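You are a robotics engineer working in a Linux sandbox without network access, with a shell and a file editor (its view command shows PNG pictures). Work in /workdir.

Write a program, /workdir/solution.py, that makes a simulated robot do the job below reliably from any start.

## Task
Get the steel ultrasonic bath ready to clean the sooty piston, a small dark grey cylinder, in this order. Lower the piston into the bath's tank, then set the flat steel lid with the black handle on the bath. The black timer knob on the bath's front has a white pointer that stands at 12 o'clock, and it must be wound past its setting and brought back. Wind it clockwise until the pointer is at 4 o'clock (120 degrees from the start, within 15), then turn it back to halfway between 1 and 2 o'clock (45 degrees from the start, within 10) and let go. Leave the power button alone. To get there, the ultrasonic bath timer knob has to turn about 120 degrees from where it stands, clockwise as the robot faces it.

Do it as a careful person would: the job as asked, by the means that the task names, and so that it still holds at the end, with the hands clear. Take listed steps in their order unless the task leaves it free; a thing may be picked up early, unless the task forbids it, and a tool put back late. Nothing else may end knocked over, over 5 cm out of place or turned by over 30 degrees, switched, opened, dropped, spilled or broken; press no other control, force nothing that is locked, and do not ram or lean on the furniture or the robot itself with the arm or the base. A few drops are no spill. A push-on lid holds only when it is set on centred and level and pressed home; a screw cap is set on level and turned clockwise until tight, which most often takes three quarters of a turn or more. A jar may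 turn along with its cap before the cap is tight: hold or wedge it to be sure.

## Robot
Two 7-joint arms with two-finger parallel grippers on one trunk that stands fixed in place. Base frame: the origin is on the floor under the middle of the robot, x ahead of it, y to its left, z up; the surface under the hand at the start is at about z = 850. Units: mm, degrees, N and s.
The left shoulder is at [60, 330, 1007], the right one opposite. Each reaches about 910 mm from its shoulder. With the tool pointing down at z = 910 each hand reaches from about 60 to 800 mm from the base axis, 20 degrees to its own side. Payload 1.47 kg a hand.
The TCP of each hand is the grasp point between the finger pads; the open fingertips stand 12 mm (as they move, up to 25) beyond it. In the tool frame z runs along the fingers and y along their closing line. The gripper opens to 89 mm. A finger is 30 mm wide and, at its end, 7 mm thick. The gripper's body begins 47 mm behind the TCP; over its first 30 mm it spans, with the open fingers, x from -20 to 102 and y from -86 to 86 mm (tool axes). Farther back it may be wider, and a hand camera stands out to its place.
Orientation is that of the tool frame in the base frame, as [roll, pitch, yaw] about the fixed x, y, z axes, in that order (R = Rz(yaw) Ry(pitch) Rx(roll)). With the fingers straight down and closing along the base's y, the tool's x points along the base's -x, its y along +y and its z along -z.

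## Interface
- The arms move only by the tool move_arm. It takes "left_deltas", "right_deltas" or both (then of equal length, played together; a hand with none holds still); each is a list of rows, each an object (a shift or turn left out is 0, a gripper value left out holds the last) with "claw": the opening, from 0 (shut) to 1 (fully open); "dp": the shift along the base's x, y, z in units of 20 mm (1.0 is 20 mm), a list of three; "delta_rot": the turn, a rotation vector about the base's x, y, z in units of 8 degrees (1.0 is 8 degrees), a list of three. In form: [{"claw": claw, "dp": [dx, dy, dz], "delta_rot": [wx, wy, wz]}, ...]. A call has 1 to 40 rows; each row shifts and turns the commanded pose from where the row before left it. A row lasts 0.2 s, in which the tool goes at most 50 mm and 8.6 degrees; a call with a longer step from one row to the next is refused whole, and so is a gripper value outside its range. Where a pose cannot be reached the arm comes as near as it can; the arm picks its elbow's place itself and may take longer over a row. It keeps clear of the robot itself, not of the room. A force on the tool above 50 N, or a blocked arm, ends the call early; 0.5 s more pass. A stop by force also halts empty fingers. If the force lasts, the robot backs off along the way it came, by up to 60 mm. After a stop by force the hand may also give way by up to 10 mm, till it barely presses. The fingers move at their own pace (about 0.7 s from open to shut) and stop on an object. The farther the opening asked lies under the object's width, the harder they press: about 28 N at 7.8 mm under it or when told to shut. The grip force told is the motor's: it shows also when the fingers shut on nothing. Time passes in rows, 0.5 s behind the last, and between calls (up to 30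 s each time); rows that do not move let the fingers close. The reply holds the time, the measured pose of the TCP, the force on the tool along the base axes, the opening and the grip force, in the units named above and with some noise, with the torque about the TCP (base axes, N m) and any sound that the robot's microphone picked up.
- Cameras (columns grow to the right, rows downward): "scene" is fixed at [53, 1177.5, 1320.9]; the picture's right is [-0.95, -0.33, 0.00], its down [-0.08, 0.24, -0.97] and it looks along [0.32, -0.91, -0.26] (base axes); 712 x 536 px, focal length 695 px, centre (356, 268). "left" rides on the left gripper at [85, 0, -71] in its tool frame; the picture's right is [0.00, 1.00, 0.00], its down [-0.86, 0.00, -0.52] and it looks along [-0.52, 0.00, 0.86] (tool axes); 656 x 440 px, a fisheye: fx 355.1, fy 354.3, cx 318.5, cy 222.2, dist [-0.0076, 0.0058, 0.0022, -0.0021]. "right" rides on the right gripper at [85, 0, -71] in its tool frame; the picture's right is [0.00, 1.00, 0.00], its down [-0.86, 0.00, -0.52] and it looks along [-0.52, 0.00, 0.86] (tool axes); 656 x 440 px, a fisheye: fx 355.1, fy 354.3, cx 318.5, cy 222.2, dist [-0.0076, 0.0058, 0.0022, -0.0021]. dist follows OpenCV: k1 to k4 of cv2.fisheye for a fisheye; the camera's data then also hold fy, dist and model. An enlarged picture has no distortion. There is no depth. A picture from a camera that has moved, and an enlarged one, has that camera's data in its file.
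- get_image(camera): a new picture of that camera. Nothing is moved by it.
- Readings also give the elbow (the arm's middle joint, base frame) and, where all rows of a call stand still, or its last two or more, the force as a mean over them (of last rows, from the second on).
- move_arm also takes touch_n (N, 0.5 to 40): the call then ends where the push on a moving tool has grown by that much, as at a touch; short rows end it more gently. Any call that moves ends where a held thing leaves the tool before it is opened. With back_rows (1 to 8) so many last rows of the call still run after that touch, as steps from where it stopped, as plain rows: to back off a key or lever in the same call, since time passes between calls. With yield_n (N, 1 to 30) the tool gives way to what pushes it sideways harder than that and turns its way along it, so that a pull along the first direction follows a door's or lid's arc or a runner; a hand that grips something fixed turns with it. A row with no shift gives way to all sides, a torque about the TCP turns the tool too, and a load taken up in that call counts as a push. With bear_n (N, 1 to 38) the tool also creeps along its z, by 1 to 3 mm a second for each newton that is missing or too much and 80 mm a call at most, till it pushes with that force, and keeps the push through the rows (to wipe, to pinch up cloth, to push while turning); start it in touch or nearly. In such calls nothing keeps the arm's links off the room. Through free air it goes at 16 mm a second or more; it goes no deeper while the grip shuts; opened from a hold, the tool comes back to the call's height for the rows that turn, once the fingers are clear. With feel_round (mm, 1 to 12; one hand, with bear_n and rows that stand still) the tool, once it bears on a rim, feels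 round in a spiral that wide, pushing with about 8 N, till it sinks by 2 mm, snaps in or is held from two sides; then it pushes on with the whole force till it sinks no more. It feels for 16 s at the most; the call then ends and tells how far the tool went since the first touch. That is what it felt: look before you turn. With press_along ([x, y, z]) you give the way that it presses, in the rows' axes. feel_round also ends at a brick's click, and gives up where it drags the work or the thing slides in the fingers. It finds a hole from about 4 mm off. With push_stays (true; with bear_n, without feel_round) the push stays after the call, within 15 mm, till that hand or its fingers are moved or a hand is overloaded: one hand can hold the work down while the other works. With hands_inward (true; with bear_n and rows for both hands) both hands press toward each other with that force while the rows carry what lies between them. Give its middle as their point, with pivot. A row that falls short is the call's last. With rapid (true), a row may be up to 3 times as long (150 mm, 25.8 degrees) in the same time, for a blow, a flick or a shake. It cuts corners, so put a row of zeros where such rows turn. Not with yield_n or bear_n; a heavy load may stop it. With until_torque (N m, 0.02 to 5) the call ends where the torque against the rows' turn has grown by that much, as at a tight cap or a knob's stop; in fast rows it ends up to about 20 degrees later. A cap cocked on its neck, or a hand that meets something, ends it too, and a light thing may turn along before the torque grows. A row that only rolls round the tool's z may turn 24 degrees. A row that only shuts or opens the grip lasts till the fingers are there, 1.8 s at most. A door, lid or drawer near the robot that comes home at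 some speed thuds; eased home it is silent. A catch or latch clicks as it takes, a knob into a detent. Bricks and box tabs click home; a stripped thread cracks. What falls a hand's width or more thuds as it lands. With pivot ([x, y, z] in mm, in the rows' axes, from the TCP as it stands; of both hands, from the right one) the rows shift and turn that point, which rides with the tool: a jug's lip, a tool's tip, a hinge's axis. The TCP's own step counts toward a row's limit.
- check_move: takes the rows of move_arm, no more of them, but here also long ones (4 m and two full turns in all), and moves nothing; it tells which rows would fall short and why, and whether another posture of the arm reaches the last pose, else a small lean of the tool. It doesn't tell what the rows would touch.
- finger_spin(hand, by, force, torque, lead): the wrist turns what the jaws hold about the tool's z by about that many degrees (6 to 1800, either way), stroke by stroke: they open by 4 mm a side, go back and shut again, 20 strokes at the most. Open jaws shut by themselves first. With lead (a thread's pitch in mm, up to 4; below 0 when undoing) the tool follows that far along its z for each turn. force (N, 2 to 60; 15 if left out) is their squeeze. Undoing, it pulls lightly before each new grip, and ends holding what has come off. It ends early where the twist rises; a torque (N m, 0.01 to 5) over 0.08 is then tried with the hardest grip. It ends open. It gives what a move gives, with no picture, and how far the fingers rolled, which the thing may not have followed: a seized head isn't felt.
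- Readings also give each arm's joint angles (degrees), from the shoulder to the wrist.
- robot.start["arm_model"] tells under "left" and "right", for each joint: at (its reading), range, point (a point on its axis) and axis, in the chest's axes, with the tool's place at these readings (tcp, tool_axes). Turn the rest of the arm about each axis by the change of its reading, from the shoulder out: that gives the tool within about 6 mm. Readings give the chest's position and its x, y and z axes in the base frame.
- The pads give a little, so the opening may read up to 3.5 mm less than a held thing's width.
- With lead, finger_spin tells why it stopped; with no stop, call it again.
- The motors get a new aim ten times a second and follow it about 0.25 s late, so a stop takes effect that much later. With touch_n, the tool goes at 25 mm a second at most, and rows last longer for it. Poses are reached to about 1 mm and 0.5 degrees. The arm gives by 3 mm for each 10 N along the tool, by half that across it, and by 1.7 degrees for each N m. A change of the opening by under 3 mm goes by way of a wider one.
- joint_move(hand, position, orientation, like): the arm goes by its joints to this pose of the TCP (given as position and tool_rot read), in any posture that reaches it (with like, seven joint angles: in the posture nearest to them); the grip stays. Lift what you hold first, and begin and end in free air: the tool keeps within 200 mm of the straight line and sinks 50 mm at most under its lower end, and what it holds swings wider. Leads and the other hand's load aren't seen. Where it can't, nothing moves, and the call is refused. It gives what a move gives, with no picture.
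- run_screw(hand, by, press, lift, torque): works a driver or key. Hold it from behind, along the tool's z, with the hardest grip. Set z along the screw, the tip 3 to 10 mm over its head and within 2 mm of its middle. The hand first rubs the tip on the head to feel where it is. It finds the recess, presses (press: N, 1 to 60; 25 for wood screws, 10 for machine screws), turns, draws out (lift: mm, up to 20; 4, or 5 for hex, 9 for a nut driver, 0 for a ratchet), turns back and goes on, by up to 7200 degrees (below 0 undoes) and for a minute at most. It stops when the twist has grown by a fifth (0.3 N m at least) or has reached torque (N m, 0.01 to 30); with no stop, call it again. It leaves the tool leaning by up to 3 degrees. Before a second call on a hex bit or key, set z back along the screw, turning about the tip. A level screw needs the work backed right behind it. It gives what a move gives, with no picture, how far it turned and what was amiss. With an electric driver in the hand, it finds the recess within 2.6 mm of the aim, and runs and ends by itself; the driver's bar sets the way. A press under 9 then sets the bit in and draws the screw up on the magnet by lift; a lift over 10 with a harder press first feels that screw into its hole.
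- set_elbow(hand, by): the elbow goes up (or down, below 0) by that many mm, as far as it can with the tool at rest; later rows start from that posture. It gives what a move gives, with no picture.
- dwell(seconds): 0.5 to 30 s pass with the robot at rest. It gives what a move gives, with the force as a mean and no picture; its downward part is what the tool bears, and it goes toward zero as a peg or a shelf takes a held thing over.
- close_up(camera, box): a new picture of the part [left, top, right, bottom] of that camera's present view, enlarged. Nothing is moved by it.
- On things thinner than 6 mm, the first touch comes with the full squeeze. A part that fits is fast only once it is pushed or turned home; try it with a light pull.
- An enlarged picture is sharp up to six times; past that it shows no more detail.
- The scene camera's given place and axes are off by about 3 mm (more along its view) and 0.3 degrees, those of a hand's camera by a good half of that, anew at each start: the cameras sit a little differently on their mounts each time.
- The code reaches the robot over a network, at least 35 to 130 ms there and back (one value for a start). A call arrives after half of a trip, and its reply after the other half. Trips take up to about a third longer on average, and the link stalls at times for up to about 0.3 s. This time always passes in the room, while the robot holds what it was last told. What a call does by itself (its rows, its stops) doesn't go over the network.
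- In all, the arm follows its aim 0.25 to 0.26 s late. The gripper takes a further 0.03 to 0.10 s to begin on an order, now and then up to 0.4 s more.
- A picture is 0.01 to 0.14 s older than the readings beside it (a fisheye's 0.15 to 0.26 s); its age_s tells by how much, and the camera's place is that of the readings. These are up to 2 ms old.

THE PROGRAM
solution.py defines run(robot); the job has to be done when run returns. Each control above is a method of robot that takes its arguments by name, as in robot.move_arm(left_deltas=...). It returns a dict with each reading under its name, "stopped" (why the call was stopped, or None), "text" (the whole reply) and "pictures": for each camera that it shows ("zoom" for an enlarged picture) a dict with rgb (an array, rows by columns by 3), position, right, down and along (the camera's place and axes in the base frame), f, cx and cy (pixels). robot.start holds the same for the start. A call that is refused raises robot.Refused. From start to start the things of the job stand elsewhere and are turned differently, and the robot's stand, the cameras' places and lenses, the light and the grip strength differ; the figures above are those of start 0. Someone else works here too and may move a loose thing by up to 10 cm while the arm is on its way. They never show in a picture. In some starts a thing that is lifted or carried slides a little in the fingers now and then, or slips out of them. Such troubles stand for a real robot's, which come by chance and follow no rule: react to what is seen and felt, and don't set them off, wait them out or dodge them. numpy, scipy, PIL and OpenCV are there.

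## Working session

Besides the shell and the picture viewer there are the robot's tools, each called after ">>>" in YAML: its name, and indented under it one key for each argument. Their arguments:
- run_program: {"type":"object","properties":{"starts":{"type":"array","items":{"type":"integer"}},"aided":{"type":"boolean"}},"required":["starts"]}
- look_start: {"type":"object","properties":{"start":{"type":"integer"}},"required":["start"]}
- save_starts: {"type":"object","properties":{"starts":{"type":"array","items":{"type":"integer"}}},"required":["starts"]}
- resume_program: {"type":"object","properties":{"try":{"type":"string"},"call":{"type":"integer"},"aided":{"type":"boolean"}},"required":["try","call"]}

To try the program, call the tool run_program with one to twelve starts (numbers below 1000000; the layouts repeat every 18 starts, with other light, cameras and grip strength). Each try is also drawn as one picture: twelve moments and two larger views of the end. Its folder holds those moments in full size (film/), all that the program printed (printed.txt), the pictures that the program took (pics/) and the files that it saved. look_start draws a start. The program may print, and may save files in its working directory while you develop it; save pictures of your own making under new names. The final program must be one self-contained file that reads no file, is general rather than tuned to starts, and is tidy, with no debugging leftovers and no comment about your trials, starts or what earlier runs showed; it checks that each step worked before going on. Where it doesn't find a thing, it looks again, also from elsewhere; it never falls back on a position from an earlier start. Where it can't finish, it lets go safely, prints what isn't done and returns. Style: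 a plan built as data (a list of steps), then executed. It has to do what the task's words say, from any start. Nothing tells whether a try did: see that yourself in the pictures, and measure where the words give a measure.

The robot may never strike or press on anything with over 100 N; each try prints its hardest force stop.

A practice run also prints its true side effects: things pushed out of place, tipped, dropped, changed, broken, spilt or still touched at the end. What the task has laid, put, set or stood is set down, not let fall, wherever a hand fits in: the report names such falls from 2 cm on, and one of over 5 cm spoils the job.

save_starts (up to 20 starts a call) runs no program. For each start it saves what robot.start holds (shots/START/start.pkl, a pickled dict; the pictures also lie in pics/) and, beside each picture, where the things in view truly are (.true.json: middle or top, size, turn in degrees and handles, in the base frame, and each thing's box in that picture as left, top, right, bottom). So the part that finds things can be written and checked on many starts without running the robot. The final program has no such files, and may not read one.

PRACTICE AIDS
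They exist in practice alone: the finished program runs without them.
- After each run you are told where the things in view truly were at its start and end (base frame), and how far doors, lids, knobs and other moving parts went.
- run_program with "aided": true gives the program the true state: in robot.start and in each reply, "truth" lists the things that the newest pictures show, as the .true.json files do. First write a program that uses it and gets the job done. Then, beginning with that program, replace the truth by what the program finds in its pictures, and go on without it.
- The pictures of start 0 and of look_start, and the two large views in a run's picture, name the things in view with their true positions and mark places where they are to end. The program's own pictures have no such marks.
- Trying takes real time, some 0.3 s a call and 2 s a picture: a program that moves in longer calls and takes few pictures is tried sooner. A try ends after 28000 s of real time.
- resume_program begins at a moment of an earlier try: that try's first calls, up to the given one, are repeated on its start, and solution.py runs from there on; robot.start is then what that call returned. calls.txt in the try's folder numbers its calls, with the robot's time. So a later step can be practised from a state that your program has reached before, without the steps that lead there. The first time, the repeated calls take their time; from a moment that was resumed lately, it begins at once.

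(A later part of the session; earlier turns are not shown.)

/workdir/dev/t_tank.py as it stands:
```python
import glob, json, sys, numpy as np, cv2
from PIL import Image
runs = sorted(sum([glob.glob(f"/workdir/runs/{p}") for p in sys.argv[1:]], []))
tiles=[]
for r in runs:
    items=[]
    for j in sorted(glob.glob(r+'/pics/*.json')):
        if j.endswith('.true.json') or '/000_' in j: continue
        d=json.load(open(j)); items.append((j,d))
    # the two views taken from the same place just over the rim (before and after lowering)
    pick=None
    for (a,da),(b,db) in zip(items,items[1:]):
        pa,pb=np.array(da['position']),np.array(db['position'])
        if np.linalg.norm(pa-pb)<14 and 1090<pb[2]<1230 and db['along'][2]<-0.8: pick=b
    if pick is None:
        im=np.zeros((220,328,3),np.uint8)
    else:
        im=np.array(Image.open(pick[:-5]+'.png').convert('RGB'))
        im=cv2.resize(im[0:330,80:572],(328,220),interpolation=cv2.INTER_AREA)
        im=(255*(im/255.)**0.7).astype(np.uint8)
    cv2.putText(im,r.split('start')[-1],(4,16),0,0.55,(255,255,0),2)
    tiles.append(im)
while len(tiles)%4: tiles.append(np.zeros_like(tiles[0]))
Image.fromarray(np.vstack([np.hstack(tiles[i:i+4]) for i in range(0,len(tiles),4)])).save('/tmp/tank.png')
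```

>>> run_program:
  starts: [126009,126010,126011,126012,126013,126014,126015,126016,126017]

```text
start 126009: the program ran to its end; ended at 210 s after 97 calls; force stops 0; side effects: none; picture: runs/049_start126009/film.png
truly, at the start (base frame, mm): sooty piston middle [296.0, -49.0, 873.0], turned -128.0 degrees; bath lid middle [437.0, 308.0, 866.0], turned 138.0 degrees; ultrasonic bath middle [700.0, 210.0, 940.0], turned -90.0 degrees; ultrasonic bath timer knob middle [603.0, 176.0, 882.0], turned to 0.0 degrees (shut 0.0, open 270.0); brass jet block middle [400.0, -130.0, 858.0], turned -90.0 degrees
truly, at the end (base frame, mm): bath lid middle [700.0, 210.0, 1046.0], turned 90.0 degrees; ultrasonic bath middle [699.0, 210.0, 940.0], turned -90.0 degrees; ultrasonic bath timer knob middle [603.0, 176.0, 882.0], turned to 45.3 degrees (shut 0.0, open 270.0); degreaser bottle trigger middle [690.0, 59.0, 1030.0], turned to -0.0 degrees (shut 0.0, open 20.0); ultrasonic bath power button middle [609.0, 115.0, 876.0], slid to -0.0 (shut 0.0, open 2.0); new spark plug middle [560.0, 20.0, 894.0], turned -90.0 degrees; spark plug stand middle [560.0, 20.0, 861.0], turned -90.0 degrees; degreaser bottle middle [700.0, 30.0, 962.0], turned -70.0 degrees; spare sprocket middle [400.0, -600.0, 852.0], turned -90.0 degrees; sponge middle [400.0, -450.0, 866.0]; spindle nut middle [698.0, 366.0, 859.0], turned 170.0 degrees; new air filter middle [550.0, -150.0, 877.0], turned -86.0 degrees; brass jet block middle [400.0, -130.0, 858.0], turned -90.0 degrees; old spark plug middle [423.0, -964.0, 969.0], turned -84.0 degrees
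truly, parts that move: ultrasonic bath timer knob turns from 0 (shut) to 270 (open) degrees: 0 at the start, 0 to 121 on the way, 45.3 at the end; degreaser bottle trigger turns from 0 (shut) to 20 (open) degrees: -0 at the start, -0 to -0 on the way, -0 at the end; ultrasonic bath power button slides from 0 (shut) to 2 (open) mm: -0 at the start, -0 to -0 on the way, -0 at the end; bottom third small-parts cabinet drawer slides from 0 (shut) to 125 (open) mm: 0 at the start, 0 to 0 on the way, 0 at the end; bottom second small-parts cabinet drawer slides from 0 (shut) to 125 (open) mm: 0 at the start, 0 to 0 on the way, 0 at the end; bottom right small-parts cabinet drawer slides from 0 (shut) to 125 (open) mm: 0 at the start, 0 to 0 on the way, 0 at the end; kitchen scale tare button slides from 0 (shut) to 2 (open) mm: -0 at the start, -0 to -0 on the way, -0 at the end
Done: the piston is in the tank, the lid is on and the timer is set.

start 126010: the program ran to its end; ended at 218 s after 97 calls; force stops 0; side effects: none; picture: runs/049_start126010/film.png
truly, at the start (base frame, mm): sooty piston middle [561.0, 161.0, 873.0], turned -23.0 degrees; bath lid middle [183.0, 607.0, 866.0], turned -20.0 degrees; ultrasonic bath middle [488.0, 714.0, 940.0], turned -45.0 degrees; ultrasonic bath timer knob middle [443.0, 622.0, 882.0], turned to 0.0 degrees (shut 0.0, open 270.0)
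truly, at the end (base frame, mm): bath lid middle [488.0, 713.0, 1046.0], turned -45.0 degrees; ultrasonic bath middle [488.0, 714.0, 940.0], turned -45.0 degrees; ultrasonic bath timer knob middle [443.0, 622.0, 882.0], turned to 43.5 degrees (shut 0.0, open 270.0); degreaser bottle trigger middle [587.0, 600.0, 1030.0], turned to -0.0 degrees (shut 0.0, open 20.0); ultrasonic bath power button middle [491.0, 583.0, 876.0], slid to -0.0 (shut 0.0, open 2.0); new spark plug middle [523.0, 481.0, 894.0], turned -45.0 degrees; spark plug stand middle [523.0, 481.0, 861.0], turned -45.0 degrees; degreaser bottle middle [615.0, 587.0, 962.0], turned -25.0 degrees; brass jet block middle [516.0, 262.0, 858.0], turned -45.0 degrees; new air filter middle [636.0, 354.0, 877.0], turned -41.0 degrees
truly, parts that move: ultrasonic bath timer knob turns from 0 (shut) to 270 (open) degrees: 0 at the start, 0 to 118 on the way, 43.5 at the end; degreaser bottle trigger turns from 0 (shut) to 20 (open) degrees: -0 at the start, -0 to -0 on the way, -0 at the end; ultrasonic bath power button slides from 0 (shut) to 2 (open) mm: -0 at the start, -0 to -0 on the way, -0 at the end; bottom third small-parts cabinet drawer slides from 0 (shut) to 125 (open) mm: 0 at the start, 0 to 0 on the way, 0 at the end; bottom second small-parts cabinet drawer slides from 0 (shut) to 125 (open) mm: 0 at the start, 0 to 0 on the way, 0 at the end; bottom right small-parts cabinet drawer slides from 0 (shut) to 125 (open) mm: 0 at the start, 0 to 0 on the way, 0 at the end; kitchen scale tare button slides from 0 (shut) to 2 (open) mm: -0 at the start, -0 to -0 on the way, -0 at the end; vice jaw slides from 0 (shut) to 80 (open) mm: 0 at the start, 0 to 0 on the way, 0 at the end
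Done: the piston is in the tank, the lid is on and the timer is set.

start 126011: the program ran to its end; ended at 267 s after 120 calls; force stops 0; side effects: none; picture: runs/049_start126011/film.png
truly, at the start (base frame, mm): sooty piston middle [260.0, -69.0, 873.0], turned -81.0 degrees; bath lid middle [375.0, 405.0, 866.0], turned 108.0 degrees; ultrasonic bath middle [650.0, 160.0, 940.0], turned -90.0 degrees; ultrasonic bath timer knob middle [553.0, 126.0, 882.0], turned to 0.0 degrees (shut 0.0, open 270.0); degreaser bottle trigger middle [640.0, 9.0, 1030.0], turned to -0.0 degrees (shut 0.0, open 20.0); new spark plug middle [510.0, -30.0, 894.0], turned -90.0 degrees; brass jet block middle [350.0, -180.0, 858.0], turned -90.0 degrees; new air filter middle [500.0, -200.0, 877.0], turned -86.0 degrees; spark plug stand middle [510.0, -30.0, 861.0], turned -90.0 degrees; degreaser bottle middle [650.0, -20.0, 962.0], turned -70.0 degrees; measuring jug middle [650.0, -220.0, 922.0], turned -70.0 degrees
truly, at the end (base frame, mm): bath lid middle [649.0, 159.0, 1046.0], turned 90.0 degrees; ultrasonic bath middle [649.0, 160.0, 940.0], turned -90.0 degrees; ultrasonic bath timer knob middle [553.0, 126.0, 882.0], turned to 45.5 degrees (shut 0.0, open 270.0); degreaser bottle trigger middle [640.0, 9.0, 1030.0], turned to -0.0 degrees (shut 0.0, open 20.0); ultrasonic bath power button middle [559.0, 65.0, 876.0], slid to -0.0 (shut 0.0, open 2.0); new spark plug middle [510.0, -30.0, 894.0], turned -90.0 degrees; spare sprocket middle [350.0, -650.0, 852.0], turned -90.0 degrees; spark plug stand middle [510.0, -30.0, 861.0], turned -90.0 degrees; sponge middle [350.0, -500.0, 866.0]; degreaser bottle middle [650.0, -20.0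, 962.0], turned -70.0 degrees; spindle nut middle [648.0, 316.0, 859.0], turned 170.0 degrees; brass jet block middle [350.0, -180.0, 858.0], turned -90.0 degrees; new air filter middle [500.0, -200.0, 877.0], turned -86.0 degrees
truly, parts that move: ultrasonic bath timer knob turns from 0 (shut) to 270 (open) degrees: 0 at the start, 0 to 120.9 on the way, 45.5 at the end; degreaser bottle trigger turns from 0 (shut) to 20 (open) degrees: -0 at the start, -0 to -0 on the way, -0 at the end; ultrasonic bath power button slides from 0 (shut) to 2 (open) mm: -0 at the start, -0 to -0 on the way, -0 at the end; bottom third small-parts cabinet drawer slides from 0 (shut) to 125 (open) mm: 0 at the start, 0 to 0 on the way, 0 at the end; bottom second small-parts cabinet drawer slides from 0 (shut) to 125 (open) mm: 0 at the start, 0 to 0 on the way, 0 at the end; bottom right small-parts cabinet drawer slides from 0 (shut) to 125 (open) mm: 0 at the start, 0 to 0 on the way, 0 at the end; kitchen scale tare button slides from 0 (shut) to 2 (open) mm: -0 at the start, -0 to -0 on the way, -0 at the end; vice jaw slides from 0 (shut) to 80 (open) mm: 0 at the start, 0 to 0 on the way, 0 at the end
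Could not pick up the piston: it slipped out of the left hand.
Done: the piston is in the tank, the lid is on and the timer is set.

start 126012: the program ran to its end; ended at 226 s after 100 calls; force stops 0; side effects: none; picture: runs/049_start126012/film.png
truly, at the start (base frame, mm): sooty piston middle [445.0, -272.0, 873.0], turned 136.0 degrees; bath lid middle [436.0, 71.0, 866.0], turned -57.0 degrees; ultrasonic bath middle [699.0, -90.0, 940.0], turned -90.0 degrees; ultrasonic bath timer knob middle [603.0, -124.0, 882.0], turned to 0.0 degrees (shut 0.0, open 270.0); degreaser bottle trigger middle [689.0, -241.0, 1030.0], turned to -0.0 degrees (shut 0.0, open 20.0); ultrasonic bath power button middle [609.0, -185.0, 876.0], slid to -0.0 (shut 0.0, open 2.0)
truly, at the end (base frame, mm): bath lid middle [702.0, -91.0, 1046.0], turned -89.0 degrees; ultrasonic bath middle [699.0, -91.0, 940.0], turned -90.0 degrees; ultrasonic bath timer knob middle [603.0, -124.0, 882.0], turned to 43.5 degrees (shut 0.0, open 270.0); degreaser bottle trigger middle [689.0, -241.0, 1030.0], turned to -0.0 degrees (shut 0.0, open 20.0); ultrasonic bath power button middle [609.0, -185.0, 876.0], slid to -0.0 (shut 0.0, open 2.0); new spark plug middle [560.0, -280.0, 894.0], turned -90.0 degrees; spark plug stand middle [560.0, -280.0, 861.0], turned -90.0 degrees; degreaser bottle middle [700.0, -270.0, 962.0], turned -70.0 degrees; sponge middle [400.0, -750.0, 866.0]; brass jet block middle [400.0, -430.0, 858.0], turned -90.0 degrees; new air filter middle [550.0, -450.0, 877.0], turned -86.0 degrees; spare sprocket middle [400.0, -900.0, 852.0], turned -90.0 degrees
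truly, parts that move: ultrasonic bath timer knob turns from 0 (shut) to 270 (open) degrees: 0 at the start, 0 to 122.4 on the way, 43.5 at the end; degreaser bottle trigger turns from 0 (shut) to 20 (open) degrees: -0 at the start, -0 to -0 on the way, -0 at the end; ultrasonic bath power button slides from 0 (shut) to 2 (open) mm: -0 at the start, -0 to -0 on the way, -0 at the end; vice jaw slides from 0 (shut) to 80 (open) mm: 0 at the start, 0 to 0 on the way, 0 at the end; vice screw bar turns from 0 (shut) to 200 (open) degrees: 0 at the start, 0 to 0 on the way, 0 at the end; kitchen scale tare button slides from 0 (shut) to 2 (open) mm: -0 at the start, -0 to -0 on the way, -0 at the end; bottom third small-parts cabinet drawer slides from 0 (shut) to 125 (open) mm: 0 at the start, 0 to 0 on the way, 0 at the end; bottom second small-parts cabinet drawer slides from 0 (shut) to 125 (open) mm: 0 at the start, 0 to 0 on the way, 0 at the end
Done: the piston is in the tank, the lid is on and the timer is set.

start 126013: the program ran to its end; ended at 214 s after 97 calls; force stops 0; side effects: none; picture: runs/049_start126013/film.png
truly, at the start (base frame, mm): sooty piston middle [247.0, -105.0, 873.0], turned -79.0 degrees; bath lid middle [410.0, 317.0, 866.0], turned -90.0 degrees; ultrasonic bath middle [650.0, 160.0, 940.0], turned -90.0 degrees; ultrasonic bath timer knob middle [553.0, 126.0, 882.0], turned to 0.0 degrees (shut 0.0, open 270.0); degreaser bottle trigger middle [640.0, 9.0, 1030.0], turned to -0.0 degrees (shut 0.0, open 20.0); new spark plug middle [510.0, -30.0, 894.0], turned -90.0 degrees; brass jet block middle [350.0, -180.0, 858.0], turned -90.0 degrees; spark plug stand middle [510.0, -30.0, 861.0], turned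 -90.0 degrees
truly, at the end (base frame, mm): bath lid middle [650.0, 157.0, 1046.0], turned -90.0 degrees; ultrasonic bath middle [649.0, 160.0, 940.0], turned -90.0 degrees; ultrasonic bath timer knob middle [553.0, 126.0, 882.0], turned to 43.3 degrees (shut 0.0, open 270.0); degreaser bottle trigger middle [640.0, 9.0, 1030.0], turned to -0.0 degrees (shut 0.0, open 20.0); ultrasonic bath power button middle [559.0, 65.0, 876.0], slid to -0.0 (shut 0.0, open 2.0); new spark plug middle [510.0, -30.0, 894.0], turned -90.0 degrees; spare sprocket middle [350.0, -650.0, 852.0], turned -90.0 degrees; spark plug stand middle [510.0, -30.0, 861.0], turned -90.0 degrees; sponge middle [350.0, -500.0, 866.0]; degreaser bottle middle [650.0, -20.0, 962.0], turned -70.0 degrees; new air filter middle [500.0, -200.0, 877.0], turned -86.0 degrees; brass jet block middle [350.0, -180.0, 858.0], turned -90.0 degrees
truly, parts that move: ultrasonic bath timer knob turns from 0 (shut) to 270 (open) degrees: 0 at the start, 0 to 119.4 on the way, 43.3 at the end; degreaser bottle trigger turns from 0 (shut) to 20 (open) degrees: -0 at the start, -0 to -0 on the way, -0 at the end; ultrasonic bath power button slides from 0 (shut) to 2 (open) mm: -0 at the start, -0 to -0 on the way, -0 at the end; bottom third small-parts cabinet drawer slides from 0 (shut) to 125 (open) mm: 0 at the start, 0 to 0 on the way, 0 at the end; bottom second small-parts cabinet drawer slides from 0 (shut) to 125 (open) mm: 0 at the start, 0 to 0 on the way, 0 at the end; kitchen scale tare button slides from 0 (shut) to 2 (open) mm: -0 at the start, -0 to -0 on the way, -0 at the end; bench grinder switch turns from -7 (shut) to 7 (open) degrees: -7 at the start, -7 to -7 on the way, -7 at the end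; vice jaw slides from 0 (shut) to 80 (open) mm: 0 at the start, 0 to 0 on the way, 0 at the end
Done: the piston is in the tank, the lid is on and the timer is set.

start 126014: the program ran to its end; ended at 252 s after 112 calls; force stops 0; side effects: none; picture: runs/049_start126014/film.png
truly, at the start (base frame, mm): sooty piston middle [474.0, -181.0, 873.0], turned -155.0 degrees; bath lid middle [473.0, 191.0, 866.0], turned 174.0 degrees; ultrasonic bath middle [649.0, -90.0, 940.0], turned -90.0 degrees; ultrasonic bath timer knob middle [553.0, -124.0, 882.0], turned to 0.0 degrees (shut 0.0, open 270.0)
truly, at the end (base frame, mm): bath lid middle [647.0, -91.0, 1046.0], turned 89.0 degrees; ultrasonic bath middle [649.0, -90.0, 940.0], turned -90.0 degrees; ultrasonic bath timer knob middle [553.0, -124.0, 882.0], turned to 44.8 degrees (shut 0.0, open 270.0); degreaser bottle trigger middle [639.0, -241.0, 1030.0], turned to -0.0 degrees (shut 0.0, open 20.0); ultrasonic bath power button middle [559.0, -185.0, 876.0], slid to -0.0 (shut 0.0, open 2.0); new spark plug middle [510.0, -280.0, 894.0], turned -90.0 degrees; spark plug stand middle [510.0, -280.0, 861.0], turned -90.0 degrees; sponge middle [350.0, -750.0, 866.0]; degreaser bottle middle [650.0, -270.0, 962.0], turned -70.0 degrees; brass jet block middle [350.0, -430.0, 858.0], turned -90.0 degrees; spindle nut middle [648.0, 66.0, 859.0], turned 170.0 degrees; spare sprocket middle [350.0, -900.0, 852.0], turned -90.0 degrees; open grease tin middle [510.0, -590.0, 868.0], turned -90.0 degrees; new air filter middle [500.0, -450.0, 877.0], turned -86.0 degrees
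truly, parts that move: ultrasonic bath timer knob turns from 0 (shut) to 270 (open) degrees: 0 at the start, 0 to 119.2 on the way, 44.8 at the end; degreaser bottle trigger turns from 0 (shut) to 20 (open) degrees: -0 at the start, -0 to -0 on the way, -0 at the end; ultrasonic bath power button slides from 0 (shut) to 2 (open) mm: -0 at the start, -0 to -0 on the way, -0 at the end; kitchen scale tare button slides from 0 (shut) to 2 (open) mm: -0 at the start, -0 to -0 on the way, -0 at the end; bottom third small-parts cabinet drawer slides from 0 (shut) to 125 (open) mm: 0 at the start, 0 to 0 on the way, 0 at the end; bottom second small-parts cabinet drawer slides from 0 (shut) to 125 (open) mm: 0 at the start, 0 to 0 on the way, 0 at the end; bottom right small-parts cabinet drawer slides from 0 (shut) to 125 (open) mm: 0 at the start, 0 to 0 on the way, 0 at the end; vice jaw slides from 0 (shut) to 80 (open) mm: 0 at the start, 0 to 0 on the way, 0 at the end
Done: the piston is in the tank, the lid is on and the timer is set.

start 126015: the program ran to its end; ended at 293 s after 129 calls; force stops 0; side effects: none; picture: runs/049_start126015/film.png
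truly, at the start (base frame, mm): sooty piston middle [420.0, -231.0, 873.0], turned -21.0 degrees; bath lid middle [288.0, 234.0, 866.0], turned 79.0 degrees; ultrasonic bath middle [650.0, 60.0, 940.0], turned -90.0 degrees; ultrasonic bath timer knob middle [553.0, 26.0, 882.0], turned to 0.0 degrees (shut 0.0, open 270.0); degreaser bottle trigger middle [639.0, -91.0, 1030.0], turned to -0.0 degrees (shut 0.0, open 20.0); new spark plug middle [510.0, -130.0, 894.0], turned -90.0 degrees; brass jet block middle [350.0, -280.0, 858.0], turned -90.0 degrees; spark plug stand middle [510.0, -130.0, 861.0], turned -90.0 degrees; new air filter middle [500.0, -300.0, 877.0], turned -86.0 degrees; degreaser bottle middle [650.0, -120.0, 962.0], turned -70.0 degrees
truly, at the end (base frame, mm): bath lid middle [648.0, 60.0, 1046.0], turned 89.0 degrees; ultrasonic bath middle [649.0, 60.0, 940.0], turned -90.0 degrees; ultrasonic bath timer knob middle [553.0, 26.0, 882.0], turned to 46.6 degrees (shut 0.0, open 270.0); degreaser bottle trigger middle [639.0, -91.0, 1030.0], turned to -0.0 degrees (shut 0.0, open 20.0); ultrasonic bath power button middle [559.0, -35.0, 876.0], slid to -0.0 (shut 0.0, open 2.0); new spark plug middle [510.0, -130.0, 894.0], turned -90.0 degrees; sponge middle [350.0, -600.0, 866.0]; spark plug stand middle [510.0, -130.0, 861.0], turned -90.0 degrees; degreaser bottle middle [650.0, -120.0, 962.0], turned -70.0 degrees; spare sprocket middle [350.0, -750.0, 852.0], turned -90.0 degrees; spindle nut middle [648.0, 216.0, 859.0], turned 170.0 degrees; brass jet block middle [350.0, -280.0, 858.0], turned -90.0 degrees; new air filter middle [500.0, -300.0, 877.0], turned -86.0 degrees
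truly, parts that move: ultrasonic bath timer knob turns from 0 (shut) to 270 (open) degrees: 0 at the start, 0 to 116.1 on the way, 46.6 at the end; degreaser bottle trigger turns from 0 (shut) to 20 (open) degrees: -0 at the start, -0 to -0 on the way, -0 at the end; vice jaw slides from 0 (shut) to 80 (open) mm: 0 at the start, 0 to 0 on the way, 0 at the end; vice screw bar turns from 0 (shut) to 200 (open) degrees: 0 at the start, 0 to 0 on the way, 0 at the end; ultrasonic bath power button slides from 0 (shut) to 2 (open) mm: -0 at the start, -0 to -0 on the way, -0 at the end; kitchen scale tare button slides from 0 (shut) to 2 (open) mm: -0 at the start, -0 to -0 on the way, -0 at the end; bottom third small-parts cabinet drawer slides from 0 (shut) to 125 (open) mm: 0 at the start, 0 to 0 on the way, 0 at the end; bottom second small-parts cabinet drawer slides from 0 (shut) to 125 (open) mm: 0 at the start, 0 to 0 on the way, 0 at the end
Could not pick up the lid: the lid is not under the fingers.
Done: the piston is in the tank, the lid is on and the timer is set.

start 126016: the program ran to its end; ended at 206 s after 97 calls; force stops 0; side effects: none; picture: runs/049_start126016/film.png
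truly, at the start (base frame, mm): sooty piston middle [416.0, -58.0, 873.0], turned -92.0 degrees; bath lid middle [433.0, 278.0, 866.0], turned -88.0 degrees; ultrasonic bath middle [700.0, 210.0, 940.0], turned -90.0 degrees; ultrasonic bath timer knob middle [603.0, 176.0, 882.0], turned to 0.0 degrees (shut 0.0, open 270.0); brass jet block middle [400.0, -130.0, 858.0], turned -90.0 degrees; new spark plug middle [560.0, 20.0, 894.0], turned -90.0 degrees; new air filter middle [550.0, -150.0, 877.0], turned -86.0 degrees; degreaser bottle trigger middle [690.0, 59.0, 1030.0], turned to -0.0 degrees (shut 0.0, open 20.0); spark plug stand middle [560.0, 20.0, 861.0], turned -90.0 degrees
truly, at the end (base frame, mm): bath lid middle [700.0, 208.0, 1046.0], turned -89.0 degrees; ultrasonic bath middle [699.0, 209.0, 940.0], turned -90.0 degrees; ultrasonic bath timer knob middle [603.0, 176.0, 882.0], turned to 44.6 degrees (shut 0.0, open 270.0); degreaser bottle trigger middle [690.0, 59.0, 1030.0], turned to -0.0 degrees (shut 0.0, open 20.0); ultrasonic bath power button middle [609.0, 115.0, 876.0], slid to -0.0 (shut 0.0, open 2.0); new spark plug middle [560.0, 20.0, 894.0], turned -90.0 degrees; spark plug stand middle [560.0, 20.0, 861.0], turned -90.0 degrees; degreaser bottle middle [700.0, 30.0, 962.0], turned -70.0 degrees; spare sprocket middle [400.0, -600.0, 852.0], turned -90.0 degrees; sponge middle [400.0, -450.0, 866.0]; spindle nut middle [698.0, 366.0, 859.0], turned 170.0 degrees; new air filter middle [550.0, -150.0, 877.0], turned -86.0 degrees; brass jet block middle [400.0, -130.0, 858.0], turned -90.0 degrees; old spark plug middle [423.0, -964.0, 969.0], turned -84.0 degrees
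truly, parts that move: ultrasonic bath timer knob turns from 0 (shut) to 270 (open) degrees: 0 at the start, 0 to 117.8 on the way, 44.6 at the end; degreaser bottle trigger turns from 0 (shut) to 20 (open) degrees: -0 at the start, -0 to -0 on the way, -0 at the end; ultrasonic bath power button slides from 0 (shut) to 2 (open) mm: -0 at the start, -0 to -0 on the way, -0 at the end; kitchen scale tare button slides from 0 (shut) to 2 (open) mm: -0 at the start, -0 to -0 on the way, -0 at the end; bottom third small-parts cabinet drawer slides from 0 (shut) to 125 (open) mm: 0 at the start, 0 to 0 on the way, 0 at the end; bottom second small-parts cabinet drawer slides from 0 (shut) to 125 (open) mm: 0 at the start, 0 to 0 on the way, 0 at the end; bottom right small-parts cabinet drawer slides from 0 (shut) to 125 (open) mm: 0 at the start, 0 to 0 on the way, 0 at the end
Done: the piston is in the tank, the lid is on and the timer is set.

start 126017: the program ran to its end; ended at 223 s after 100 calls; force stops 0; side effects: none; picture: runs/049_start126017/film.png
truly, at the start (base frame, mm): sooty piston middle [417.0, -189.0, 873.0], turned -8.0 degrees; bath lid middle [479.0, 204.0, 866.0], turned -121.0 degrees; ultrasonic bath middle [749.0, -40.0, 940.0], turned -90.0 degrees; ultrasonic bath timer knob middle [653.0, -74.0, 882.0], turned to 0.0 degrees (shut 0.0, open 270.0)
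truly, at the end (base frame, mm): bath lid middle [747.0, -39.0, 1046.0], turned -89.0 degrees; ultrasonic bath middle [749.0, -40.0, 940.0], turned -90.0 degrees; ultrasonic bath timer knob middle [653.0, -74.0, 882.0], turned to 45.4 degrees (shut 0.0, open 270.0); degreaser bottle trigger middle [739.0, -191.0, 1030.0], turned to -0.0 degrees (shut 0.0, open 20.0); ultrasonic bath power button middle [659.0, -135.0, 876.0], slid to -0.0 (shut 0.0, open 2.0); new spark plug middle [610.0, -230.0, 894.0], turned -90.0 degrees; spark plug stand middle [610.0, -230.0, 861.0], turned -90.0 degrees; degreaser bottle middle [750.0, -220.0, 962.0], turned -70.0 degrees; sponge middle [450.0, -700.0, 866.0]; spindle nut middle [748.0, 116.0, 859.0], turned 170.0 degrees; new air filter middle [600.0, -400.0, 877.0], turned -86.0 degrees; brass jet block middle [450.0, -380.0, 858.0], turned -90.0 degrees; spare sprocket middle [450.0, -850.0, 852.0], turned -90.0 degrees
truly, parts that move: ultrasonic bath timer knob turns from 0 (shut) to 270 (open) degrees: 0 at the start, 0 to 118 on the way, 45.4 at the end; vice jaw slides from 0 (shut) to 80 (open) mm: 0 at the start, 0 to 0 on the way, 0 at the end; vice screw bar turns from 0 (shut) to 200 (open) degrees: 0 at the start, 0 to 0 on the way, 0 at the end; degreaser bottle trigger turns from 0 (shut) to 20 (open) degrees: -0 at the start, -0 to -0 on the way, -0 at the end; ultrasonic bath power button slides from 0 (shut) to 2 (open) mm: -0 at the start, -0 to -0 on the way, -0 at the end; bottom third small-parts cabinet drawer slides from 0 (shut) to 125 (open) mm: 0 at the start, 0 to 0 on the way, 0 at the end; bottom second small-parts cabinet drawer slides from 0 (shut) to 125 (open) mm: 0 at the start, 0 to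 0 on the way, 0 at the end; bottom right small-parts cabinet drawer slides from 0 (shut) to 125 (open) mm: 0 at the start, 0 to 0 on the way, 0 at the end
Done: the piston is in the tank, the lid is on and the timer is set.
```

```bash
cd /workdir; python dev/t_tank.py '049_start*'; cat runs/035_start1/printed.txt | head; ls runs/035_start1 | head -30
```

```text
Could not lower the piston into the tank: the left hand fell short by 238 mm and 29 degrees.
Could not lower the piston into the tank: it slipped out of the left hand.
Could not pick up the piston: the piston is not where it was seen.
Could not lower the piston into the tank: it slipped out of the left hand.
Could not pick up the piston: the piston is not where it was seen.
Done: the piston is in the tank, the lid is on and the timer is set.
t 264.0 None
calls.txt
film
film.png
log.txt
pics
printed.txt
solution.py
v00.pkl
v01.pkl
v02.pkl
v03.pkl
v04.pkl
v05.pkl
v06.pkl
v07.pkl
v08.pkl
v09.pkl
v10.pkl
v11.pkl
v12.pkl
v13.pkl
v14.pkl
v15.pkl
v16.pkl
v17.pkl
v18.pkl
v19.pkl
v20.pkl
v21.pkl
v22.pkl
```

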